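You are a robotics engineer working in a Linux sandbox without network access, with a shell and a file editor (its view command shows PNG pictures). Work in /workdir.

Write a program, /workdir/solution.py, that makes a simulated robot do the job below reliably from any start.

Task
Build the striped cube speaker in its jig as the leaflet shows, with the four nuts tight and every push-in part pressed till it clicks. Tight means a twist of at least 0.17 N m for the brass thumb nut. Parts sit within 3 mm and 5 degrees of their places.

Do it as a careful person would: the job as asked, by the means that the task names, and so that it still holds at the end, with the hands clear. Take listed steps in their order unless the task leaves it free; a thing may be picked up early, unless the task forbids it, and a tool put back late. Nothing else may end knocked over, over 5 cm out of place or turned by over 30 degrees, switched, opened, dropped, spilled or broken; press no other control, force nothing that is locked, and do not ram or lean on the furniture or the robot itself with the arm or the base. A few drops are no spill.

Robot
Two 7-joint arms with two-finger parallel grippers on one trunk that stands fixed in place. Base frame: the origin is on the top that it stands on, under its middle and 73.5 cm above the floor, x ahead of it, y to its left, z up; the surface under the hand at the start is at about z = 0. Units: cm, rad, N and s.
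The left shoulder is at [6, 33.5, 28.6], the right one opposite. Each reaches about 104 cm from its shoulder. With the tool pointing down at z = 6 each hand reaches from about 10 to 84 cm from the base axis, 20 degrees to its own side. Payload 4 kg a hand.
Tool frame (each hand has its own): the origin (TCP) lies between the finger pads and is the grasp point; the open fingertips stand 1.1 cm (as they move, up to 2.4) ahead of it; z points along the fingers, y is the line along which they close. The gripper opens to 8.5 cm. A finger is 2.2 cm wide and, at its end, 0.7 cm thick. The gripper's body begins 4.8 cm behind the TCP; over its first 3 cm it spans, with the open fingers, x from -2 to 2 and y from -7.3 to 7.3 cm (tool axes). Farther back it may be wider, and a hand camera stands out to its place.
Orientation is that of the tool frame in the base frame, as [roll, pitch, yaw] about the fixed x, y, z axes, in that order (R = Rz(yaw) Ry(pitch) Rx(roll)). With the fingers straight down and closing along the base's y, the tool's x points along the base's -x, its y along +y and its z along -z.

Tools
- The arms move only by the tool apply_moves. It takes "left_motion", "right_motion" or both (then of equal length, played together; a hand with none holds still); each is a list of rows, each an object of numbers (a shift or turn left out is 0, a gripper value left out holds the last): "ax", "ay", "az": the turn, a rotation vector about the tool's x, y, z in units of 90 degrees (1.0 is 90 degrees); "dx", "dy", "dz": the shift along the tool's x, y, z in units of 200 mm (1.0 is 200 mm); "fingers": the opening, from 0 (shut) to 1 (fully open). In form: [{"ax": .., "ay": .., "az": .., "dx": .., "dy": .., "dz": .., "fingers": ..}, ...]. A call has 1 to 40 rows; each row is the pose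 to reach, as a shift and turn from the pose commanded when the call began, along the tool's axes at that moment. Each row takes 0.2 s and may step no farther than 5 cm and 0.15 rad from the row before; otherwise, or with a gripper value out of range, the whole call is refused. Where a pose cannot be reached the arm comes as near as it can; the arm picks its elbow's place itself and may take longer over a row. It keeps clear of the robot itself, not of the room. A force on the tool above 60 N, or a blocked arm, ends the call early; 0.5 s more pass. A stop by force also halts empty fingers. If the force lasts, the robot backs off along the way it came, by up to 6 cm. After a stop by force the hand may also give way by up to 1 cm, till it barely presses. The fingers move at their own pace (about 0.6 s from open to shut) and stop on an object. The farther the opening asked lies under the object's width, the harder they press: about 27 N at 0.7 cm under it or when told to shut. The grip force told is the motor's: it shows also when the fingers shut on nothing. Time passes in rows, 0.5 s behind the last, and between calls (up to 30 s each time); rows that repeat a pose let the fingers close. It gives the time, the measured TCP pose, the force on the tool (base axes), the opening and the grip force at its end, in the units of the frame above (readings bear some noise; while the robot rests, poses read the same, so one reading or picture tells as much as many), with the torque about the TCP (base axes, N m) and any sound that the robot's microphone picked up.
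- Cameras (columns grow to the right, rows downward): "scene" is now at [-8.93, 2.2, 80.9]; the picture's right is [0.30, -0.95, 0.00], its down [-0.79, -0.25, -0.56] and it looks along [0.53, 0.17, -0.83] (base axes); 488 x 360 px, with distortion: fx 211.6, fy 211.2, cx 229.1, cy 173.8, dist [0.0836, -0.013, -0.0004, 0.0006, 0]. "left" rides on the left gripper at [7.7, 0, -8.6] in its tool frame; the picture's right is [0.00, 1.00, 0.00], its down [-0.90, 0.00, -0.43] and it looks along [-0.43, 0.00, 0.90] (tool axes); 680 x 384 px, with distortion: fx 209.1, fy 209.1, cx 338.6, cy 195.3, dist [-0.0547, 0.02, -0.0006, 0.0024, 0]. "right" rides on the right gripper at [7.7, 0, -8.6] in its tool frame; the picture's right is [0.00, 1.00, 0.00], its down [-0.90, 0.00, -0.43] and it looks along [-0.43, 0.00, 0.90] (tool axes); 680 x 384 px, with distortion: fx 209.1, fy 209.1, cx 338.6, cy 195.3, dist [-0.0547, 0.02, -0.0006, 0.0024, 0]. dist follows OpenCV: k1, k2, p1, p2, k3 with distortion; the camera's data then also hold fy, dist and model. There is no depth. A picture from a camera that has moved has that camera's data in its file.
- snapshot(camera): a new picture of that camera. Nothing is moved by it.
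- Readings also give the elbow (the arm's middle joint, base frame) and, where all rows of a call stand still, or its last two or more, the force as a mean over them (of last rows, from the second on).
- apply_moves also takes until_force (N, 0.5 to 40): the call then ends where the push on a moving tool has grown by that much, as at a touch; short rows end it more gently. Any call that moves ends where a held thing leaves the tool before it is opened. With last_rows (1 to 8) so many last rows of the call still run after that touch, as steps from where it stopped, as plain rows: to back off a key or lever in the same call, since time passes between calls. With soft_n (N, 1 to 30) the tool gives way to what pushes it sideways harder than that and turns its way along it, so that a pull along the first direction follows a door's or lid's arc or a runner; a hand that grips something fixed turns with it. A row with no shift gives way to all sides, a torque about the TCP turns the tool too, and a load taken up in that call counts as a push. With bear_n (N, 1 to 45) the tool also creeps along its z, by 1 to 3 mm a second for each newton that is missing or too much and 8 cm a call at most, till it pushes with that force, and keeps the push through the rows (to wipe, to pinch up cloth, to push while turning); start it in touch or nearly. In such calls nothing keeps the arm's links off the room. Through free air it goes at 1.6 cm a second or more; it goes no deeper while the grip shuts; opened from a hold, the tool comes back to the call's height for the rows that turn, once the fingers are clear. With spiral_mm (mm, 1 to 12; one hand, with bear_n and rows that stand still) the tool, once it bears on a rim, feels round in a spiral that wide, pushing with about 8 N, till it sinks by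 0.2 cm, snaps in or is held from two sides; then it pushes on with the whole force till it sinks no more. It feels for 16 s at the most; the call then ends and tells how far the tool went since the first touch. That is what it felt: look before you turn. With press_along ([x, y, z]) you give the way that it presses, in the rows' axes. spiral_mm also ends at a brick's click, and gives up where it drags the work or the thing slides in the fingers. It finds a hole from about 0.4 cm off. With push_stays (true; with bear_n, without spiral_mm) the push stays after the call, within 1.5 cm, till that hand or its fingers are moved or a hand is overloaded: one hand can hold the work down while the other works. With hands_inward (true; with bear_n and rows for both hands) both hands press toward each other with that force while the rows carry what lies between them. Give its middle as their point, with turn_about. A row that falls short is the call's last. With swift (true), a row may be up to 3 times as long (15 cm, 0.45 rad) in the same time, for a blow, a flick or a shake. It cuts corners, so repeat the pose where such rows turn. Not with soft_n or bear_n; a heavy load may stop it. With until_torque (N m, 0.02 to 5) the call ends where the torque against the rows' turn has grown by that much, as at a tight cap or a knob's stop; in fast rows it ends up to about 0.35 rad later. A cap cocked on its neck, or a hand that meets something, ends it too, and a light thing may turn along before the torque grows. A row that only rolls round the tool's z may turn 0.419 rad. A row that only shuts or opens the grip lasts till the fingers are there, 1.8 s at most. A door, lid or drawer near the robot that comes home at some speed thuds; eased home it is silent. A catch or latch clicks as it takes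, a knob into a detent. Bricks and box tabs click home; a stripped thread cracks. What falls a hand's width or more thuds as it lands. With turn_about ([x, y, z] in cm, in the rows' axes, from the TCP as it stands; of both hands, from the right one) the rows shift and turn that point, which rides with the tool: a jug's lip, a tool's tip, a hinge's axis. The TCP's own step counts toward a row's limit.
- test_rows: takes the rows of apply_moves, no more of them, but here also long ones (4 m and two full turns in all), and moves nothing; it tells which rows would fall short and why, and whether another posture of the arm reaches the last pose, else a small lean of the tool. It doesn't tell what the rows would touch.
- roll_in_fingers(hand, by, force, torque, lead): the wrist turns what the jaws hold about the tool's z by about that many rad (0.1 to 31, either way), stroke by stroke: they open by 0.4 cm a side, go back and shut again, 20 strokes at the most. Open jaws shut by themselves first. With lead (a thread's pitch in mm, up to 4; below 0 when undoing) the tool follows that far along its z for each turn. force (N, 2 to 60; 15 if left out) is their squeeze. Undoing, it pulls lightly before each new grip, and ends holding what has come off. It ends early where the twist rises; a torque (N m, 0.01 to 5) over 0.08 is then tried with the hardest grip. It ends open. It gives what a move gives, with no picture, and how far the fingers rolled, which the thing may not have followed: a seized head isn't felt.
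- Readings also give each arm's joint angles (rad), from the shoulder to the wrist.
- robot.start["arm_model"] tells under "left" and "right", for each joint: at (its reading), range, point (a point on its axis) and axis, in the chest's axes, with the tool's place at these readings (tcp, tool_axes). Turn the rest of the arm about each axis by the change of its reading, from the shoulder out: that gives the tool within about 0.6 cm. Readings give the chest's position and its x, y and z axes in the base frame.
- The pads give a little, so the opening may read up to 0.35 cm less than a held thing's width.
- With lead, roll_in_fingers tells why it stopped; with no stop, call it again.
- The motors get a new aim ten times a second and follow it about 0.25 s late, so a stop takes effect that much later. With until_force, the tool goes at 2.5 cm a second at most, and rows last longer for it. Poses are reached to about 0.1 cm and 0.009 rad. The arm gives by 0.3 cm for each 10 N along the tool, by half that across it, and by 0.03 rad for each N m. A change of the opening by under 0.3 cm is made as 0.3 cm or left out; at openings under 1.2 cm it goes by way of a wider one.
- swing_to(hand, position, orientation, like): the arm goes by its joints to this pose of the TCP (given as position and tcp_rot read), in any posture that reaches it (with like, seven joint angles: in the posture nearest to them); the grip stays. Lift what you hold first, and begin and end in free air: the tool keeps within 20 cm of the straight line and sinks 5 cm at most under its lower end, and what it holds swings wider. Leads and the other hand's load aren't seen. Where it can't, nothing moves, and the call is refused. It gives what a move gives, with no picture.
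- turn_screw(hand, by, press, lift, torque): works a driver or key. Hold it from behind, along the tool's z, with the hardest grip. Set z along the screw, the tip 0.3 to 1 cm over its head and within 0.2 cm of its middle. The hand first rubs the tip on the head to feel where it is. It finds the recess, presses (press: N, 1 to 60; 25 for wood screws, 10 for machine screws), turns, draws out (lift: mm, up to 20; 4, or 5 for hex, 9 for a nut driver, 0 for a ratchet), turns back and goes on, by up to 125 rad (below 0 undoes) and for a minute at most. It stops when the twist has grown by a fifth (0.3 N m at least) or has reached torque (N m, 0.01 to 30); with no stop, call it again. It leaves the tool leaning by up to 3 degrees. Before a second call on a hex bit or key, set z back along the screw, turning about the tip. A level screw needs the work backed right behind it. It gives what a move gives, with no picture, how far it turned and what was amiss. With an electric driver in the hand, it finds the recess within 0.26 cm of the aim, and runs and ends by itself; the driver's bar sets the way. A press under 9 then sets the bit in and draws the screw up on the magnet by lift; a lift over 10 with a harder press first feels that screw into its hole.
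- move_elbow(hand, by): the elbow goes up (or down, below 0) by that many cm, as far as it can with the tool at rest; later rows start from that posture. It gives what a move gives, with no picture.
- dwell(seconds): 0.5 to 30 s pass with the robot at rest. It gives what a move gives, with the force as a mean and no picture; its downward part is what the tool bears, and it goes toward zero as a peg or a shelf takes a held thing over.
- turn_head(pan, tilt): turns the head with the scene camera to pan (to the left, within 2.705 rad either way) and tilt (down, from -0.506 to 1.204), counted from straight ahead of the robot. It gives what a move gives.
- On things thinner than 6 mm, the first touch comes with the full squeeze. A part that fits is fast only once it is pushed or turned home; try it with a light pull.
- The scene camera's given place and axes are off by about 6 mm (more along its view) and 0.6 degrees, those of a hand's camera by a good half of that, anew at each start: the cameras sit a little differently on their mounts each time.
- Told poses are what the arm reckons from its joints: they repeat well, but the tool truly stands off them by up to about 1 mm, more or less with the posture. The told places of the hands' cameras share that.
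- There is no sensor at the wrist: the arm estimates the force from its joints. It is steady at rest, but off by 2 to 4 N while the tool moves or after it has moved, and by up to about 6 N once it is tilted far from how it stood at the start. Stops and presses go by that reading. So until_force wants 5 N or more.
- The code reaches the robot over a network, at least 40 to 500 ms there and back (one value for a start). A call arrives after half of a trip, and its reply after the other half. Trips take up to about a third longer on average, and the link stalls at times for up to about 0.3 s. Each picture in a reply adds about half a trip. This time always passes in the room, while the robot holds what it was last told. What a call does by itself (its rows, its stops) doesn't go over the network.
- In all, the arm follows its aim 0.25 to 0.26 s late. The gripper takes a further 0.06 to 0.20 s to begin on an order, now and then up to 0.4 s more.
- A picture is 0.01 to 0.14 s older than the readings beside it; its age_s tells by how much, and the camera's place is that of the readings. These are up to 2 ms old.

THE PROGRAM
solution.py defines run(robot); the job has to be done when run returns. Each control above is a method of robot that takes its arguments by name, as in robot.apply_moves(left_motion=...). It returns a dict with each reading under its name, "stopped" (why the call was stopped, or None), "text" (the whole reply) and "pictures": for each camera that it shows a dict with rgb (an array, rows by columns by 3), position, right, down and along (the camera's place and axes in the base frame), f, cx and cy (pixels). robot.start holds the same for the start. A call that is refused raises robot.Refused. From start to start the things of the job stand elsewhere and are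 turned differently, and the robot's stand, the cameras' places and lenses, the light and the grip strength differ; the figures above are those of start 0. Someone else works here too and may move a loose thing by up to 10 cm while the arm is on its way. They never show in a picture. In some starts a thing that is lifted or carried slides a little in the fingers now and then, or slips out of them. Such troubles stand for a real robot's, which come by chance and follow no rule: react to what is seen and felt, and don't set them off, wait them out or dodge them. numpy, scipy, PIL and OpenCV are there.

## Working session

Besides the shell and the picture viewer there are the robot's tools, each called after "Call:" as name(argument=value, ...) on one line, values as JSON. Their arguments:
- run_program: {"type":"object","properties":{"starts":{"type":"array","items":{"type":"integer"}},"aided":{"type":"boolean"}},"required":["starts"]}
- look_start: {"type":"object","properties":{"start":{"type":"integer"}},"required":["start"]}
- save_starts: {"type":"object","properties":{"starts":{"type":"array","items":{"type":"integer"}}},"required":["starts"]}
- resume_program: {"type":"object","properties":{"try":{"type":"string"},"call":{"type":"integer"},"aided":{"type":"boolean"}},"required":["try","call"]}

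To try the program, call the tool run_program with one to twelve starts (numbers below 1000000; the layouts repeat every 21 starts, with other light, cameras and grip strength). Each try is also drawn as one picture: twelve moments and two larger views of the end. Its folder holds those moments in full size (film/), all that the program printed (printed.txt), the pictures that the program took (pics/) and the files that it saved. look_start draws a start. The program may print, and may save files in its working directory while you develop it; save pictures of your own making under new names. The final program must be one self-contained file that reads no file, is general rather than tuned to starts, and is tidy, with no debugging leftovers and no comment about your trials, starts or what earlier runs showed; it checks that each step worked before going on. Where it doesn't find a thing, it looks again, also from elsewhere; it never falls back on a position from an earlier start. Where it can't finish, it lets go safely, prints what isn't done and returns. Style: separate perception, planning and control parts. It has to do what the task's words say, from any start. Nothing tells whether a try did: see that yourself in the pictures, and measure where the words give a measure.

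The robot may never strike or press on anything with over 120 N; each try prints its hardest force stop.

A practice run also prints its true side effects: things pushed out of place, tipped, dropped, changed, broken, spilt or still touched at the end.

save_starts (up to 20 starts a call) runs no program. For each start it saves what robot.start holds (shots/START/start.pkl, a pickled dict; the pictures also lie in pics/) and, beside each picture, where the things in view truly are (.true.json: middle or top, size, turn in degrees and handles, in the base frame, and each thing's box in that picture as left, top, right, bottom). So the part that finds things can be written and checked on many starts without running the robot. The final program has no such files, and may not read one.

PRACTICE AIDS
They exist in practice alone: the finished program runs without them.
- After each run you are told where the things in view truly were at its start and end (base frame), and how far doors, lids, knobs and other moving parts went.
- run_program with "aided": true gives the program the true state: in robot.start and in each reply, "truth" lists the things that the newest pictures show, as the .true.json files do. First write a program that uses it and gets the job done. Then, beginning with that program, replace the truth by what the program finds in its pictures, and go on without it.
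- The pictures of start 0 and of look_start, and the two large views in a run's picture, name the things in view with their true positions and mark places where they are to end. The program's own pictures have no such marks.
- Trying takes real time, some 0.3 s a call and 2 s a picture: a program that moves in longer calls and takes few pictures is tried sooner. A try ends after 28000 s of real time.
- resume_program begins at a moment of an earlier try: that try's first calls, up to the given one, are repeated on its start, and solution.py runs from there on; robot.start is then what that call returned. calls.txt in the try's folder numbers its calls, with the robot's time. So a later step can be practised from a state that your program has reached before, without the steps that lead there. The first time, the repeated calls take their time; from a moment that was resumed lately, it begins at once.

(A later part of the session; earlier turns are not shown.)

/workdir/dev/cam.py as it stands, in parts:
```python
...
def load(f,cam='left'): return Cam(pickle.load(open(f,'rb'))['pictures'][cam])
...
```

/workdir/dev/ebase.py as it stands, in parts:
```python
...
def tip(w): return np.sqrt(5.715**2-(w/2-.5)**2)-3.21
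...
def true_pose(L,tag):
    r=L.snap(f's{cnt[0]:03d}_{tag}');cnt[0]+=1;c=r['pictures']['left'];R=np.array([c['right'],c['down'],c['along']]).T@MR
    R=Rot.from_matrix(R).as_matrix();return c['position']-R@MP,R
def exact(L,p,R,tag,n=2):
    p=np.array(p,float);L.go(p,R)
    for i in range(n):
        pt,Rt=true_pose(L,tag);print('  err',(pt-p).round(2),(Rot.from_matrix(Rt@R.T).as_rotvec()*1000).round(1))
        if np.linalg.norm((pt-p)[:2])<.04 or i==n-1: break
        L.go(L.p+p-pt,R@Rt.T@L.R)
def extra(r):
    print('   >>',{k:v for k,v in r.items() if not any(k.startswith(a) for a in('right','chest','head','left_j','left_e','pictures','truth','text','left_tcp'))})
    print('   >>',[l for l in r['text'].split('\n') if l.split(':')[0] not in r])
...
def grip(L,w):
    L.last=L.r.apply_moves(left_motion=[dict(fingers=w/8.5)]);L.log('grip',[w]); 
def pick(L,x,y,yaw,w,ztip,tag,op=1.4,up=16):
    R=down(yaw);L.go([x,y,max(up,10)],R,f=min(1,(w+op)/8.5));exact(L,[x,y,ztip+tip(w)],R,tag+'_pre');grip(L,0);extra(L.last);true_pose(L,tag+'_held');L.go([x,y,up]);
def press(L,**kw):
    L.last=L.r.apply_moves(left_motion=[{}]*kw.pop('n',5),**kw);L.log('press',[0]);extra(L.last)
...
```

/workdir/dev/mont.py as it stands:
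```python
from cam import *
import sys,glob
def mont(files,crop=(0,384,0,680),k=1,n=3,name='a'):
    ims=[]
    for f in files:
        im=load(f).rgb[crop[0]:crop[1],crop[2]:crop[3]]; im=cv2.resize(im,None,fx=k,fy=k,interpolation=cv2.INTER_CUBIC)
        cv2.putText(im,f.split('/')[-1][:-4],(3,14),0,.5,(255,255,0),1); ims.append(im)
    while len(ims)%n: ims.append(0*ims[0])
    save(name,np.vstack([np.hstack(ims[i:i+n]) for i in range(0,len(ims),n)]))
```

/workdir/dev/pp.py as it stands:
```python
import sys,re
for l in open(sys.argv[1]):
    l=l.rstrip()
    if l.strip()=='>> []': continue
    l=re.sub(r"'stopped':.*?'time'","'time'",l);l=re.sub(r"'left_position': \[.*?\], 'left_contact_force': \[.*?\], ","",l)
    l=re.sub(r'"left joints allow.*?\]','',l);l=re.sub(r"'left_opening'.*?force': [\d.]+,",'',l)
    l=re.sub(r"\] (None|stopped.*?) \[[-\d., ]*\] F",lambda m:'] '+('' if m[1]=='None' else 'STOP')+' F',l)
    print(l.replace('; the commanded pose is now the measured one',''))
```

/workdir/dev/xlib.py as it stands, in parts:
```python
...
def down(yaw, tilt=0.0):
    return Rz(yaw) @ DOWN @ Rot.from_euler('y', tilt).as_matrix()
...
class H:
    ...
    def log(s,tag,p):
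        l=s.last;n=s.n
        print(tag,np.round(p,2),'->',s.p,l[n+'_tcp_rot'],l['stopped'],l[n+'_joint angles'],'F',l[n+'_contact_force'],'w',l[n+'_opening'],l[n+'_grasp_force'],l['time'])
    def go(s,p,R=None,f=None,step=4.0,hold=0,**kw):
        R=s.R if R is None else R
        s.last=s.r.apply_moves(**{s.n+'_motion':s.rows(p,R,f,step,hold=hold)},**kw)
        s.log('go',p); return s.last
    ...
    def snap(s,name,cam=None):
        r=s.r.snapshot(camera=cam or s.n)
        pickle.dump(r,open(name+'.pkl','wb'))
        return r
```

View /workdir/runs/010_start0/film.png

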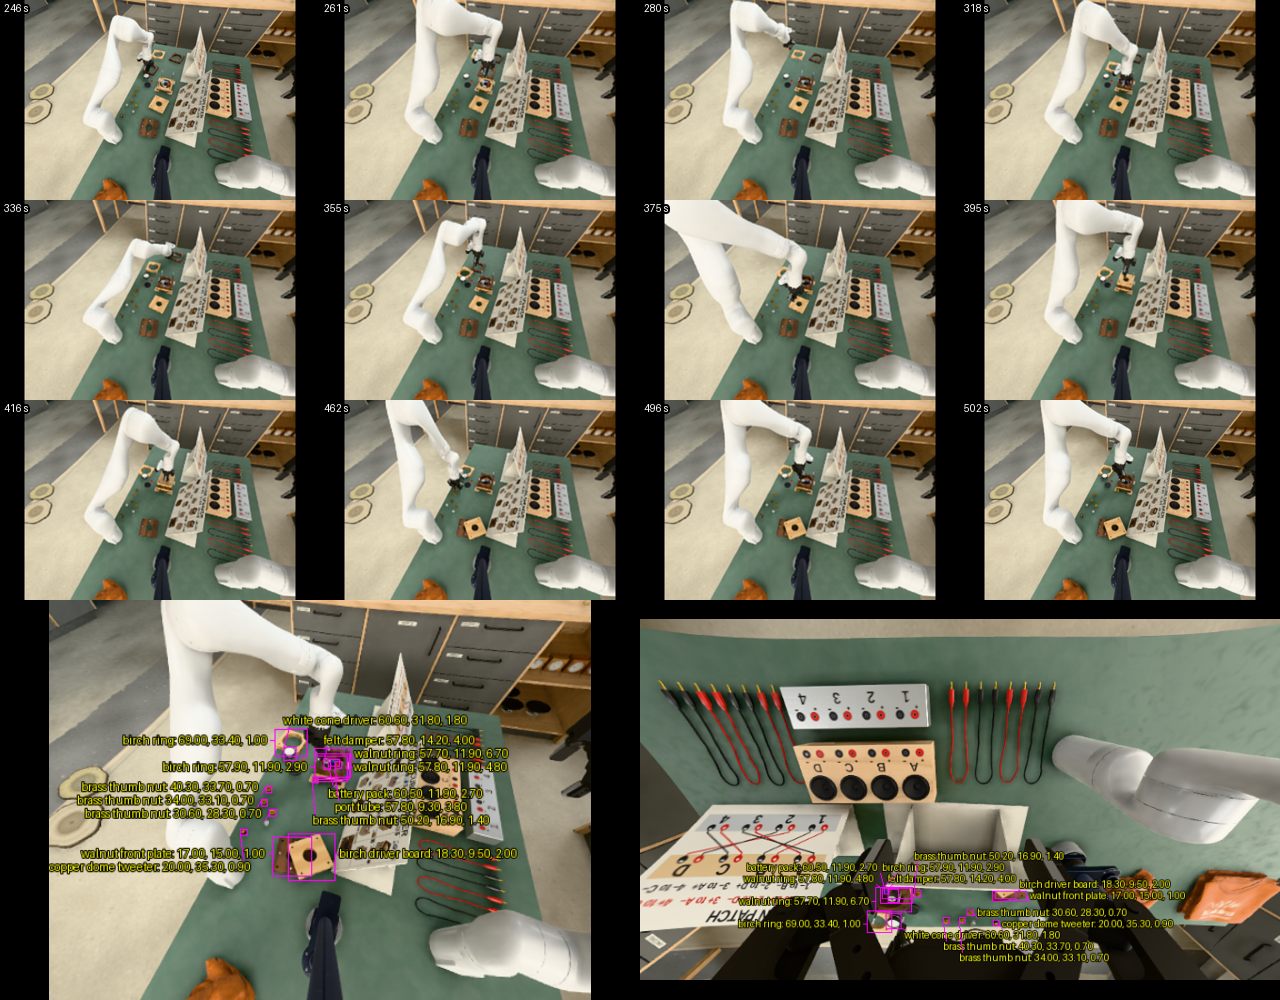

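```bash
cd /workdir; python3 dev/pp.py runs/010_start0/printed.txt | cut -c1-420 | sed -n 50,200p | grep -v -E "^(right_|chest|head|left_|time)"; cd dev;  python3 -c "
from mont import *
import glob
f=sorted(glob.glob('../runs/010_start0/*n1*.pkl'))
print(f)
f=[x for x in f if any(k in x for k in ('n1_held','n1_on','n1_roll0'))]+[[x for x in f if 'hover' in x][-1]]
mont(f,crop=(110,330,220,470),k=2,n=2)
"
```

```text
go [52.36 16.55 14.81] -> [52.3  16.55 15.72] [-3.138, 0.001, 0.002] STOP F [-0.3, -0.6, 1.1] w 2.4 27.2 473.1
   >> {'time': 473.1, 'left_torque': [0.02, 0.04, -0.18],  , 'stopped in row 4 (left hand)': "the force on the tool changed by as much as was asked; the commanded pose now lies on the row's line, as far along as the tool got"}
   truth [([57.8, 11.9, 4.8], -180.0, 4), ([57.7, 11.9, 6.7], 180.0, 4), ([17.0, 15.0, 1.0], -170.0, 0), ([52.3, 16.6, 13.6], 152.0, 0), ([40.3, 33.7, 0.7], -179.0, 0), ([34.0, 33.1, 0.7], -164.0, 0), ([30.6, 28.3, 0.7], -175.0, 0)]
roll [0] -> [52.33 16.61 15.45] [-3.14, -0.002, -0.707] the grip shut on nothing [0.047, 0.63, -0.468, 1.571, 0.321, 1.016, 0.098] F [0.3, -2.0, 0.5] w 0.0 21.5 496.5
   >> {'time': 496.5, 'left_mean force': [0.47, -2.03, 0.54], 'left_torque': [0.23, 0.11, 0.04],  'heard': 'thud', 'fingers rolled': 3.84, 'strokes': 2}
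heard: thud
fingers rolled: 3.84
strokes: 2
stopped: the grip shut on nothing
   truth [([57.8, 11.9, 4.8], -180.0, 4), ([57.7, 11.9, 6.7], 180.0, 4), ([17.0, 15.0, 1.0], -170.0, 0), ([50.2, 16.9, 1.4], -146.0, 180), ([40.3, 33.7, 0.7], -179.0, 0), ([34.0, 33.1, 0.7], -164.0, 0), ([30.6, 28.3, 0.7], -175.0, 0)]
roll [0] -> [52.33 16.61 15.45] [-3.14, -0.002, -0.707] the jaws are shut, and hold nothing [0.047, 0.63, -0.468, 1.571, 0.321, 1.016, 0.098] F [0.5, -2.0, 0.3] w 0.0 22.2 499.0
   >> {'time': 499.0, 'left_mean force': [0.45, -2.05, 0.52], 'left_torque': [0.23, 0.13, 0.04],  'fingers rolled': 0.0, 'strokes': 0}
fingers rolled: 0.0
strokes: 0
stopped: the jaws are shut, and hold nothing
   truth [([57.8, 11.9, 4.8], -180.0, 4), ([57.7, 11.9, 6.7], 180.0, 4), ([17.0, 15.0, 1.0], -170.0, 0), ([50.2, 16.9, 1.4], -146.0, 180), ([40.3, 33.7, 0.7], -179.0, 0), ([34.0, 33.1, 0.7], -164.0, 0), ([30.6, 28.3, 0.7], -175.0, 0)]
roll [0] -> [52.33 16.61 15.45] [-3.14, -0.002, -0.707] the jaws are shut, and hold nothing [0.047, 0.63, -0.468, 1.571, 0.321, 1.016, 0.098] F [0.7, -1.9, 0.4] w 0.0 21.1 501.5
   >> {'time': 501.5, 'left_mean force': [0.46, -2.05, 0.5], 'left_torque': [0.21, 0.15, 0.04],  'fingers rolled': 0.0, 'strokes': 0}
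fingers rolled: 0.0
strokes: 0
stopped: the jaws are shut, and hold nothing
   truth [([57.8, 11.9, 4.8], -180.0, 4), ([57.7, 11.9, 6.7], 180.0, 4), ([17.0, 15.0, 1.0], -170.0, 0), ([50.2, 16.9, 1.4], -146.0, 180), ([40.3, 33.7, 0.7], -179.0, 0), ([34.0, 33.1, 0.7], -164.0, 0), ([30.6, 28.3, 0.7], -175.0, 0)]
['../runs/010_start0/n1_roll0.pkl', '../runs/010_start0/n1_roll1.pkl', '../runs/010_start0/n1_roll2.pkl', '../runs/010_start0/s006_n1_pre.pkl', '../runs/010_start0/s007_n1_pre.pkl', '../runs/010_start0/s008_n1_held.pkl', '../runs/010_start0/s009_n1_hover.pkl', '../runs/010_start0/s010_n1_hover.pkl', '../runs/010_start0/s011_n1_hover.pkl', '../runs/010_start0/s012_n1_on.pkl']
```

View /workdir/dev/v/a.png

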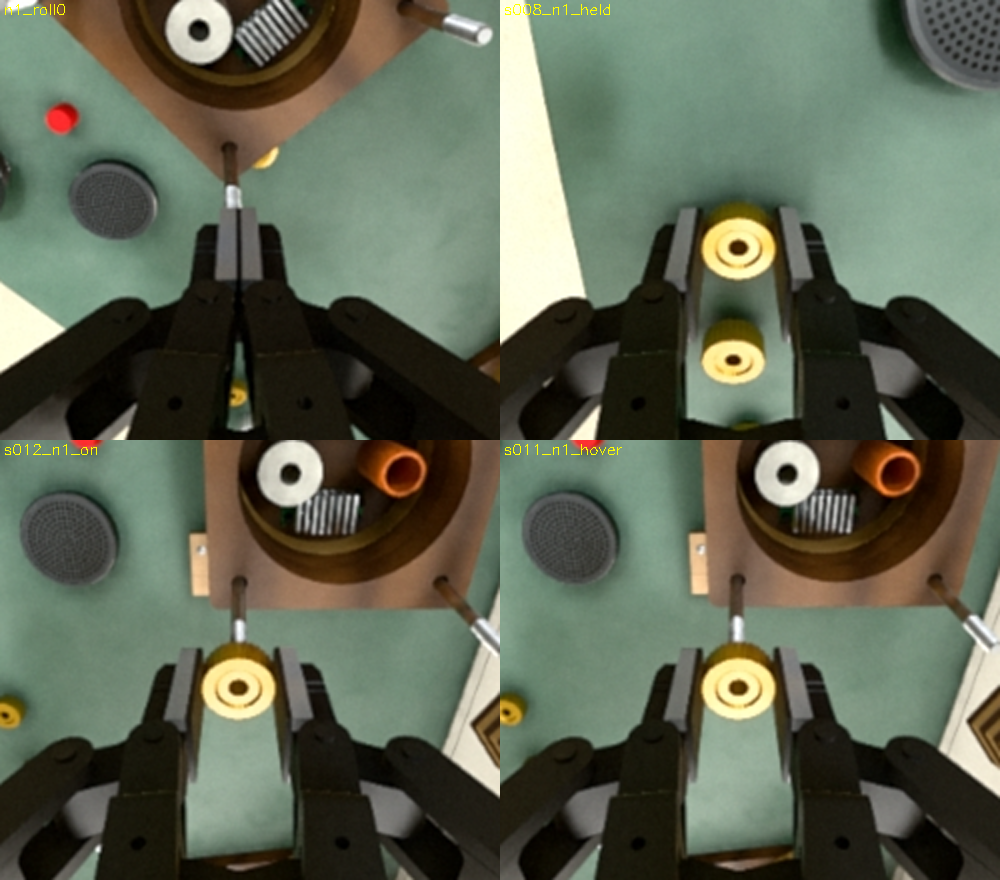

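```bash
cd /workdir; cat > dev/e9.py <<'EOF'
J=np.array([56.98,12.0])
def run(robot):
    L=H(robot,'left')
    L.go([45.4,33.5,19],down(-pi))
    pick(L,45.42,33.53,-pi,2.4,.35,'n1',up=19)
    zt=.35+tip(2.4); t=J+[-4.6,4.6]
    L.go([t[0],t[1],19]);exact(L,[t[0],t[1],13.3+zt],down(-pi),'n1_hover',3)
    tr=lambda tag:print('   T',[(t['centre'],t['yaw'],t['tilt']) for t in L.snap(tag)['truth'] if 'nut' in t['name'] and t['centre'][0]>48])
    tr('t')
    L.go([t[0],t[1],12.0+zt],until_force=6,step=.3);extra(L.last);true_pose(L,'n1_on');tr('t')
    press(L,bear_n=8,spiral_mm=2);true_pose(L,'n1_sp');tr('t')
    for i in range(2):
        L.last=robot.apply_moves(left_motion=[dict(az=.15*(k+1)) for k in range(7)],bear_n=5);L.log('turn',[0]);extra(L.last);tr('t')
    grip(L,3.2);tr('t')
    L.go(L.p,down(-pi+1.5));L.go(L.p,down(-pi));
    for i in range(3):
        L.last=robot.roll_in_fingers(hand='left',by=6.28,force=15.,torque=.25,lead=1.5);L.log('roll',[0]);extra(L.last);tr(f'n1_roll{i}')
EOF
cat dev/xlib.py dev/ebase.py dev/e9.py > solution.py
```

```text
(no output)
```

Call:
run_program(starts=[0], aided=true)

```text
start 0: the program ran to its end; ended at 76 s after 37 calls; force stops 0; side effects: cs back is still touched; picture: runs/011_start0/film.png
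truly, at the start (base frame, cm): felt damper middle [26.2, 24.1, 2.0], turned -178.0 degrees; birch ring middle [95.4, 29.0, 1.0], turned 178.0 degrees; walnut ring middle [72.5, 30.3, 1.0], turned 172.0 degrees; birch ring middle [77.6, 8.9, 1.0], turned 178.0 degrees; walnut ring middle [95.5, 9.7, 1.0], turned 166.0 degrees; birch driver board middle [37.6, 12.0, 0.8], turned 170.0 degrees; white cone driver middle [61.0, 30.5, 1.8], turned 176.0 degrees; walnut front plate middle [17.6, 13.5, 1.0], turned -171.0 degrees; battery pack middle [45.1, 23.8, 1.1], turned -175.0 degrees; amplifier module middle [38.3, 24.5, 1.1], turned 168.0 degrees; port tube middle [31.0, 23.0, 2.4], turned 175.0 degrees; brass thumb nut middle [45.4, 33.5, 0.7], turned 152.0 degrees; brass thumb nut middle [40.3, 33.7, 0.7], turned -179.0 degrees; brass thumb nut middle [34.0, 33.1, 0.7], turned -164.0 degrees; brass thumb nut middle [30.6, 28.3, 0.7], turned -175.0 degrees; copper dome tweeter middle [20.0, 35.3, 0.9], turned -158.0 degrees
truly, at the end (base frame, cm): felt damper middle [26.2, 24.1, 2.0], turned -178.0 degrees; birch ring middle [95.4, 29.0, 1.0], turned 178.0 degrees; walnut ring middle [72.5, 30.3, 1.0], turned 172.0 degrees; birch ring middle [77.6, 8.9, 1.0], turned 178.0 degrees; walnut ring middle [95.5, 9.7, 1.0], turned 166.0 degrees; birch driver board middle [37.6, 12.0, 0.8], turned 170.0 degrees; white cone driver middle [61.0, 30.5, 1.8], turned 176.0 degrees; walnut front plate middle [17.6, 13.5, 1.0], turned -171.0 degrees; battery pack middle [45.1, 23.8, 1.1], turned -175.0 degrees; amplifier module middle [38.3, 24.5, 1.1], turned 168.0 degrees; port tube middle [31.0, 23.0, 2.4], turned 175.0 degrees; brass thumb nut middle [40.2, 30.3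, 0.7], turned 169.0 degrees; brass thumb nut middle [40.3, 33.7, 0.7], turned -179.0 degrees; brass thumb nut middle [34.0, 33.1, 0.7], turned -164.0 degrees; brass thumb nut middle [30.6, 28.3, 0.7], turned -175.0 degrees; copper dome tweeter middle [20.0, 35.3, 0.9], turned -158.0 degrees
: [51.96, 16.4, 15.21], 'left_contact_force': [-0.9, -0.2, 5.1], 'left_torque': [0.14, -0.12, -0.09], 'left_opening': 0.0, 'left_grasp_force': 21.3, "left joints allow a turn about the tool's z of": [1.047, -6.283]}
   >> []
   T [([72.5, 30.3, 1.0], 172.0, 0), ([95.5, 9.7, 1.0], 166.0, 0)]
grip [3.2] -> [51.95 16.39 15.2 ] [3.142, 0.002, 2.983] None [-0.213, 0.805, -0.995, 1.573, 0.717, 1.164, 2.363] F [0.5, -0.8, -0.5] w 3.2 0.1 48.7
   T [([72.5, 30.3, 1.0], 172.0, 0), ([95.5, 9.7, 1.0], 166.0, 0)]
go [51.95 16.39 15.2 ] -> [51.83 16.27 14.99] [3.138, -0.002, 1.841] None [-0.216, 1.527, -2.047, 1.578, 1.52, 2.047, 3.058] F [0.3, 0.5, 1.6] w 3.2 0.1 52.1
go [51.83 16.27 14.99] -> [51.73 16.24 15.1 ] [3.14, 0.0, 1.832] None [-0.216, 1.524, -2.047, 1.58, 1.517, 2.047, 3.063] F [1.0, 0.5, 0.7] w 3.2 0.0 53.0
roll [0] -> [51.83 16.33 15.22] [-3.135, 0.0, -1.311] the grip shut on nothing [-0.161, 0.747, -0.878, 1.583, 0.632, 1.108, 0.436] F [-0.3, -0.3, 0.7] w 0.0 21.1 70.3
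   >> {'stopped': 'the grip shut on nothing', 'time': 70.3, 'left_position': [51.83, 16.33, 15.22], 'left_contact_force': [-0.3, -0.3, 0.7], 'left_mean force': [-0.6, -0.17, 1.04], 'left_torque': [-0.02, -0.03, 0.05], 'left_opening': 0.0, 'left_grasp_force': 21.1, 'fingers rolled': 0.0, 'strokes': 0}
   >> []
   T [([72.5, 30.3, 1.0], 172.0, 0), ([95.5, 9.7, 1.0], 166.0, 0)]
roll [0] -> [51.83 16.32 15.21] [-3.135, 0.0, -1.311] the jaws are shut, and hold nothing [-0.161, 0.747, -0.878, 1.583, 0.632, 1.108, 0.436] F [-0.2, -0.2, 0.3] w 0.0 21.3 72.8
   >> {'stopped': 'the jaws are shut, and hold nothing', 'time': 72.8, 'left_position': [51.83, 16.32, 15.21], 'left_contact_force': [-0.2, -0.2, 0.3], 'left_mean force': [-0.18, -0.04, 0.57], 'left_torque': [-0.04, -0.03, 0.05], 'left_opening': 0.0, 'left_grasp_force': 21.3, 'fingers rolled': 0.0, 'strokes': 0}
   >> []
   T [([72.5, 30.3, 1.0], 172.0, 0), ([95.5, 9.7, 1.0], 166.0, 0)]
roll [0] -> [51.83 16.33 15.22] [-3.135, 0.0, -1.311] the jaws are shut, and hold nothing [-0.161, 0.747, -0.878, 1.583, 0.632, 1.108, 0.436] F [-0.4, -0.1, 0.6] w 0.0 21.3 75.3
   >> {'stopped': 'the jaws are shut, and hold nothing', 'time': 75.3, 'left_position': [51.83, 16.33, 15.22], 'left_contact_force': [-0.4, -0.1, 0.6], 'left_mean force': [-0.18, -0.08, 0.55], 'left_torque': [-0.05, -0.07, 0.04], 'left_opening': 0.0, 'left_grasp_force': 21.3, 'fingers rolled': 0.0, 'strokes': 0}
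   >> []
   T [([72.5, 30.3, 1.0], 172.0, 0), ([95.5, 9.7, 1.0], 166.0, 0)]
```

```bash
cd /workdir; cat dev/tab.py | head -30; python3 - <<'EOF'
import pickle,json,glob,numpy as np
for s in range(20):
    d=pickle.load(open(f'shots/{s}/start.pkl','rb'))
    T={}
    for f in glob.glob(f'shots/{s}/pics/*.true.json'):
        j=json.load(open(f))
        L=j if isinstance(j,list) else j.get('things',j)
        for t in L: T[(t['name'],tuple(t.get('centre',t.get('middle',[]))))]=t
    zs={k[0][:9]:k[1][2] for k in T if k[1]}
    print(s,d['left_position'],np.round(d['left_tcp_rot'],2),d['right_position'],np.round(d['right_tcp_rot'],2),d['chest position'],[zs.get(k) for k in('birch dri','port tube','brass thu','felt damp')])
EOF
```

```text
import json,pickle,glob
for s in range(20):
    seen={}
    for c in ['scene','right','left']:
        for t in json.load(open(f'shots/{s}/pics/000_{c}.true.json'))['things']:
            seen[(t['name'],tuple(t['centre']))]=t
    d=pickle.load(open(f'shots/{s}/start.pkl','rb'))
    print('==',s,d['left_position'],d['right_position'],d['head pan, tilt'],d['chest position'], d['pictures']['right']['f'],d['pictures']['right']['rgb'].shape,d['pictures']['left']['f'])
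    print('   ','; '.join(f"{k[0]} {t['centre'][0]},{t['centre'][1]} y{t['yaw']:.0f}"+(f" s{t['size']}" if s<3 else '') for k,t in sorted(seen.items())))
0 [47.2, 50.84, 32.93] [ 3.14  0.   -3.14] [37.59, -1.77, 26.6] [-3.14  0.    3.14] [0.01, -0.0, 28.59] [0.8, 2.4, 0.7, 2.0]
1 [46.51, 45.38, 30.07] [-3.14  0.    3.14] [37.6, 1.65, 32.34] [3.14 0.   3.14] [-0.01, 0.01, 28.57] [0.8, 2.4, 0.7, 2.0]
2 [45.74, 42.86, 34.8] [3.14 0.   3.13] [37.36, 4.64, 26.57] [-3.14  0.    3.14] [0.01, -0.02, 28.59] [0.8, 2.4, 0.7, 2.0]
3 [42.95, 49.28, 33.92] [ 3.14 -0.   -3.14] [37.46, 3.26, 27.36] [ 3.14  0.   -3.14] [-0.01, 0.01, 28.56] [0.8, 2.4, 0.7, 2.0]
4 [46.5, 59.04, 25.19] [-3.14 -0.    3.14] [37.28, 4.98, 28.32] [ 3.14  0.   -3.14] [-0.01, 0.0, 28.59] [0.8, 2.4, 0.7, 2.0]
5 [42.14, 46.49, 28.19] [-3.14  0.    3.14] [37.62, -0.85, 27.03] [-3.14  0.   -3.14] [-0.01, 0.01, 28.58] [0.8, 2.4, 0.7, 2.0]
6 [39.18, 49.82, 35.09] [3.14 0.   3.14] [37.41, 4.62, 25.45] [-3.14  0.    3.14] [-0.01, -0.0, 28.6] [0.8, 2.4, 0.7, 2.0]
7 [43.66, 45.0, 24.64] [-3.14  0.   -3.14] [37.64, 1.03, 30.95] [3.14 0.   3.14] [0.02, -0.0, 28.58] [0.8, 2.4, 0.7, 2.0]
8 [48.21, 57.61, 28.58] [-3.14  0.   -3.14] [37.36, 4.64, 32.52] [-3.14  0.   -3.14] [0.0, -0.0, 28.59] [0.8, 2.4, 0.7, 2.0]
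9 [48.46, 55.57, 24.69] [-3.14  0.   -3.14] [37.54, -2.93, 28.77] [-3.14  0.    3.14] [-0.01, -0.01, 28.57] [0.8, 2.4, 0.7, 2.0]
10 [42.86, 45.73, 33.48] [-3.14  0.    3.14] [37.35, 4.64, 28.46] [ 3.14  0.   -3.14] [-0.01, -0.01, 28.58] [0.8, 2.4, 0.7, 2.0]
11 [47.66, 44.62, 30.77] [-3.14  0.   -3.14] [37.61, -0.54, 26.05] [ 3.14  0.   -3.14] [0.0, -0.03, 28.58] [0.8, 2.4, 0.7, 2.0]
12 [47.7, 48.48, 29.88] [-3.14  0.   -3.14] [37.6, -0.11, 33.09] [ 3.14  0.   -3.14] [-0.01, 0.01, 28.57] [0.8, 2.4, 0.7, 2.0]
13 [37.95, 43.17, 32.92] [-3.14  0.   -3.14] [37.4, -4.0, 34.62] [3.14 0.   3.14] [-0.01, 0.0, 28.58] [0.8, 2.4, 0.7, 2.0]
14 [43.9, 41.13, 25.27] [3.14 0.   3.14] [37.54, -2.0, 29.98] [-3.14  0.   -3.14] [-0.02, -0.01, 28.57] [0.8, 2.4, 0.7, 2.0]
15 [44.63, 48.39, 30.7] [3.14 0.   3.14] [37.67, -0.76, 32.55] [-3.14  0.    3.14] [0.02, -0.01, 28.57] [0.8, 2.4, 0.7, 2.0]
16 [45.94, 55.96, 32.56] [ 3.14  0.   -3.14] [37.55, 1.46, 27.16] [-3.14  0.   -3.14] [-0.0, -0.01, 28.6] [0.8, 2.4, 0.7, 2.0]
17 [51.28, 41.83, 28.46] [3.14 0.   3.14] [37.26, -5.18, 33.62] [3.14 0.   3.14] [0.0, 0.0, 28.58] [0.8, 2.4, 0.7, 2.0]
18 [41.51, 43.12, 34.99] [-3.14  0.   -3.14] [37.5, 2.67, 28.39] [-3.14  0.    3.14] [-0.01, 0.01, 28.59] [0.8, 2.4, 0.7, 2.0]
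19 [40.6, 54.68, 35.09] [ 3.14  0.   -3.14] [37.46, 3.8, 34.07] [3.14 0.   3.14] [-0.01, 0.0, 28.57] [0.8, 2.4, 0.7, 2.0]
```

```bash
mkdir -p /workdir/src; cd /workdir
cat > dev/sv.py <<'EOF'
import numpy as np, pickle
from scipy.spatial.transform import Rotation
pi=np.pi
DOWN=np.diag([-1.,1.,-1.])
def rotvec(v): return Rotation.from_rotvec(v).as_matrix()
def orient(yaw,lean=(0,0)): return rotvec([lean[1],-lean[0],0])@rotvec([0,0,yaw])@DOWN
def split(R):
    z=R[:,2];s=np.hypot(z[0],z[1]);lean=z[:2]*(np.arctan2(s,-z[2])/s if s>1e-9 else 1)
    M=rotvec([lean[1],-lean[0],0]).T@R@DOWN
    return np.arctan2(M[1,0],M[0,0]),lean
class Arm:
    def __init__(s,robot,side):
        s.r=robot;s.side=side;s.last=robot.start
        s.sh=np.array(robot.start['arm_model'][side]['point'][1])+robot.start['chest position']
    @property
    def p(s): return np.array(s.last[s.side+'_position'])
    @property
    def R(s): return Rotation.from_euler('xyz',s.last[s.side+'_tcp_rot']).as_matrix()
    def like(s,p,R):
        w=p-31*R[:,2]-s.sh;az=np.arctan2(w[1],w[0]);D=np.clip(np.linalg.norm(w),24.5,73.3)
        e=np.arccos((D*D-42.08**2-31.43**2)/(2*42.08*31.43))
        q2=np.arctan2(np.hypot(w[0],w[1]),w[2])-np.arctan2(31.43*np.sin(e),42.08+31.43*np.cos(e))
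        pitch=np.arctan2(R[:2,2]@[np.cos(az),np.sin(az)],R[2,2])%(2*pi)
        j7=(az-split(R)[0])%(2*pi)-pi
        return [-az if s.side=='left' else az,q2,0,e,0,pitch-q2-e,j7]
    def swing(s,p,R):
        p=np.array(p,float)
        s.last=s.r.swing_to(hand=s.side,position=p.tolist(),orientation=Rotation.from_matrix(R).as_euler('xyz').tolist(),like=[float(v) for v in s.like(p,R)])
    def coords(s,p,R):
        yaw,lean=split(R);w=p-31*R[:,2]-s.sh;az=np.arctan2(w[1],w[0])
        return np.array([np.hypot(w[0],w[1]),az,p[2],az-(az-yaw)%(2*pi),*lean])
    def pose(s,c):
        R=orient(c[3],c[4:]);p=s.sh+c[0]*np.array([np.cos(c[1]),np.sin(c[1]),0])+31*R[:,2];p[2]=c[2];return p,R
    def go(s,p,R,f=None):
        a=s.coords(s.p,s.R);b=s.coords(np.array(p,float),R)
        d=max(np.linalg.norm(np.array(p)-s.p)/3.0,np.linalg.norm((b-a)[3:])/.092)
        n=int(np.ceil(d))+1;t=np.arange(1,n+1)/n;t=t*t*(3-2*t)
        P=[s.pose(a+(b-a)*u) for u in t];P.append(P[-1]);p0,R0=s.p,s.R
        while P:
            rows=[]
            for p1,R1 in P[:22]:
                v=np.r_[R0.T@(p1-p0)/20,Rotation.from_matrix(R0.T@R1).as_rotvec()/(pi/2)]
                rows.append(dict(zip(('dx','dy','dz','ax','ay','az'),v.tolist())))
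                if f is not None: rows[-1]['fingers']=f
            p0,R0=P[:22][-1];P=P[22:]
            s.last=s.r.apply_moves(**{s.side+'_motion':rows})
        print(np.round(p,1),s.p,s.last[s.side+'_joint angles'],s.last['stopped'],s.last['time'])
def run(robot):
    L=Arm(robot,'left');R=Arm(robot,'right')
    R.go([R.p[0],R.p[1],42],R.R);R.swing([35,-35,42],orient(pi/2))
    V=[(30,24,22,-pi/2,0),(50,24,22,-pi/2,0),(68,22,22,-pi/2,0),(80,20,22,-pi,.5),(62,18,20,-pi,0),(45,26,19,-3*pi/2,0),(42,16,19,-pi,0),(26,20,22,-pi,0),(30,12,22,-pi/2,0),(52,16,19,-.8,0)]
    out=[]
    for i,(x,y,z,yaw,t) in enumerate(V):
        if i==0: L.swing([x,y,z],orient(yaw))
        else: L.go([x,y,z],orient(yaw,(t,0)))
        r=robot.snapshot(camera='left');out.append(dict(pic=r['pictures']['left'],truth=r.get('truth'),w=L.last['left_opening']))
    r=robot.snapshot(camera='scene');out.append(dict(pic=r['pictures']['scene'],truth=r.get('truth'),w=0))
    pickle.dump(out,open('sv.pkl','wb'))
EOF
cp dev/sv.py solution.py
```

```text
(no output)
```

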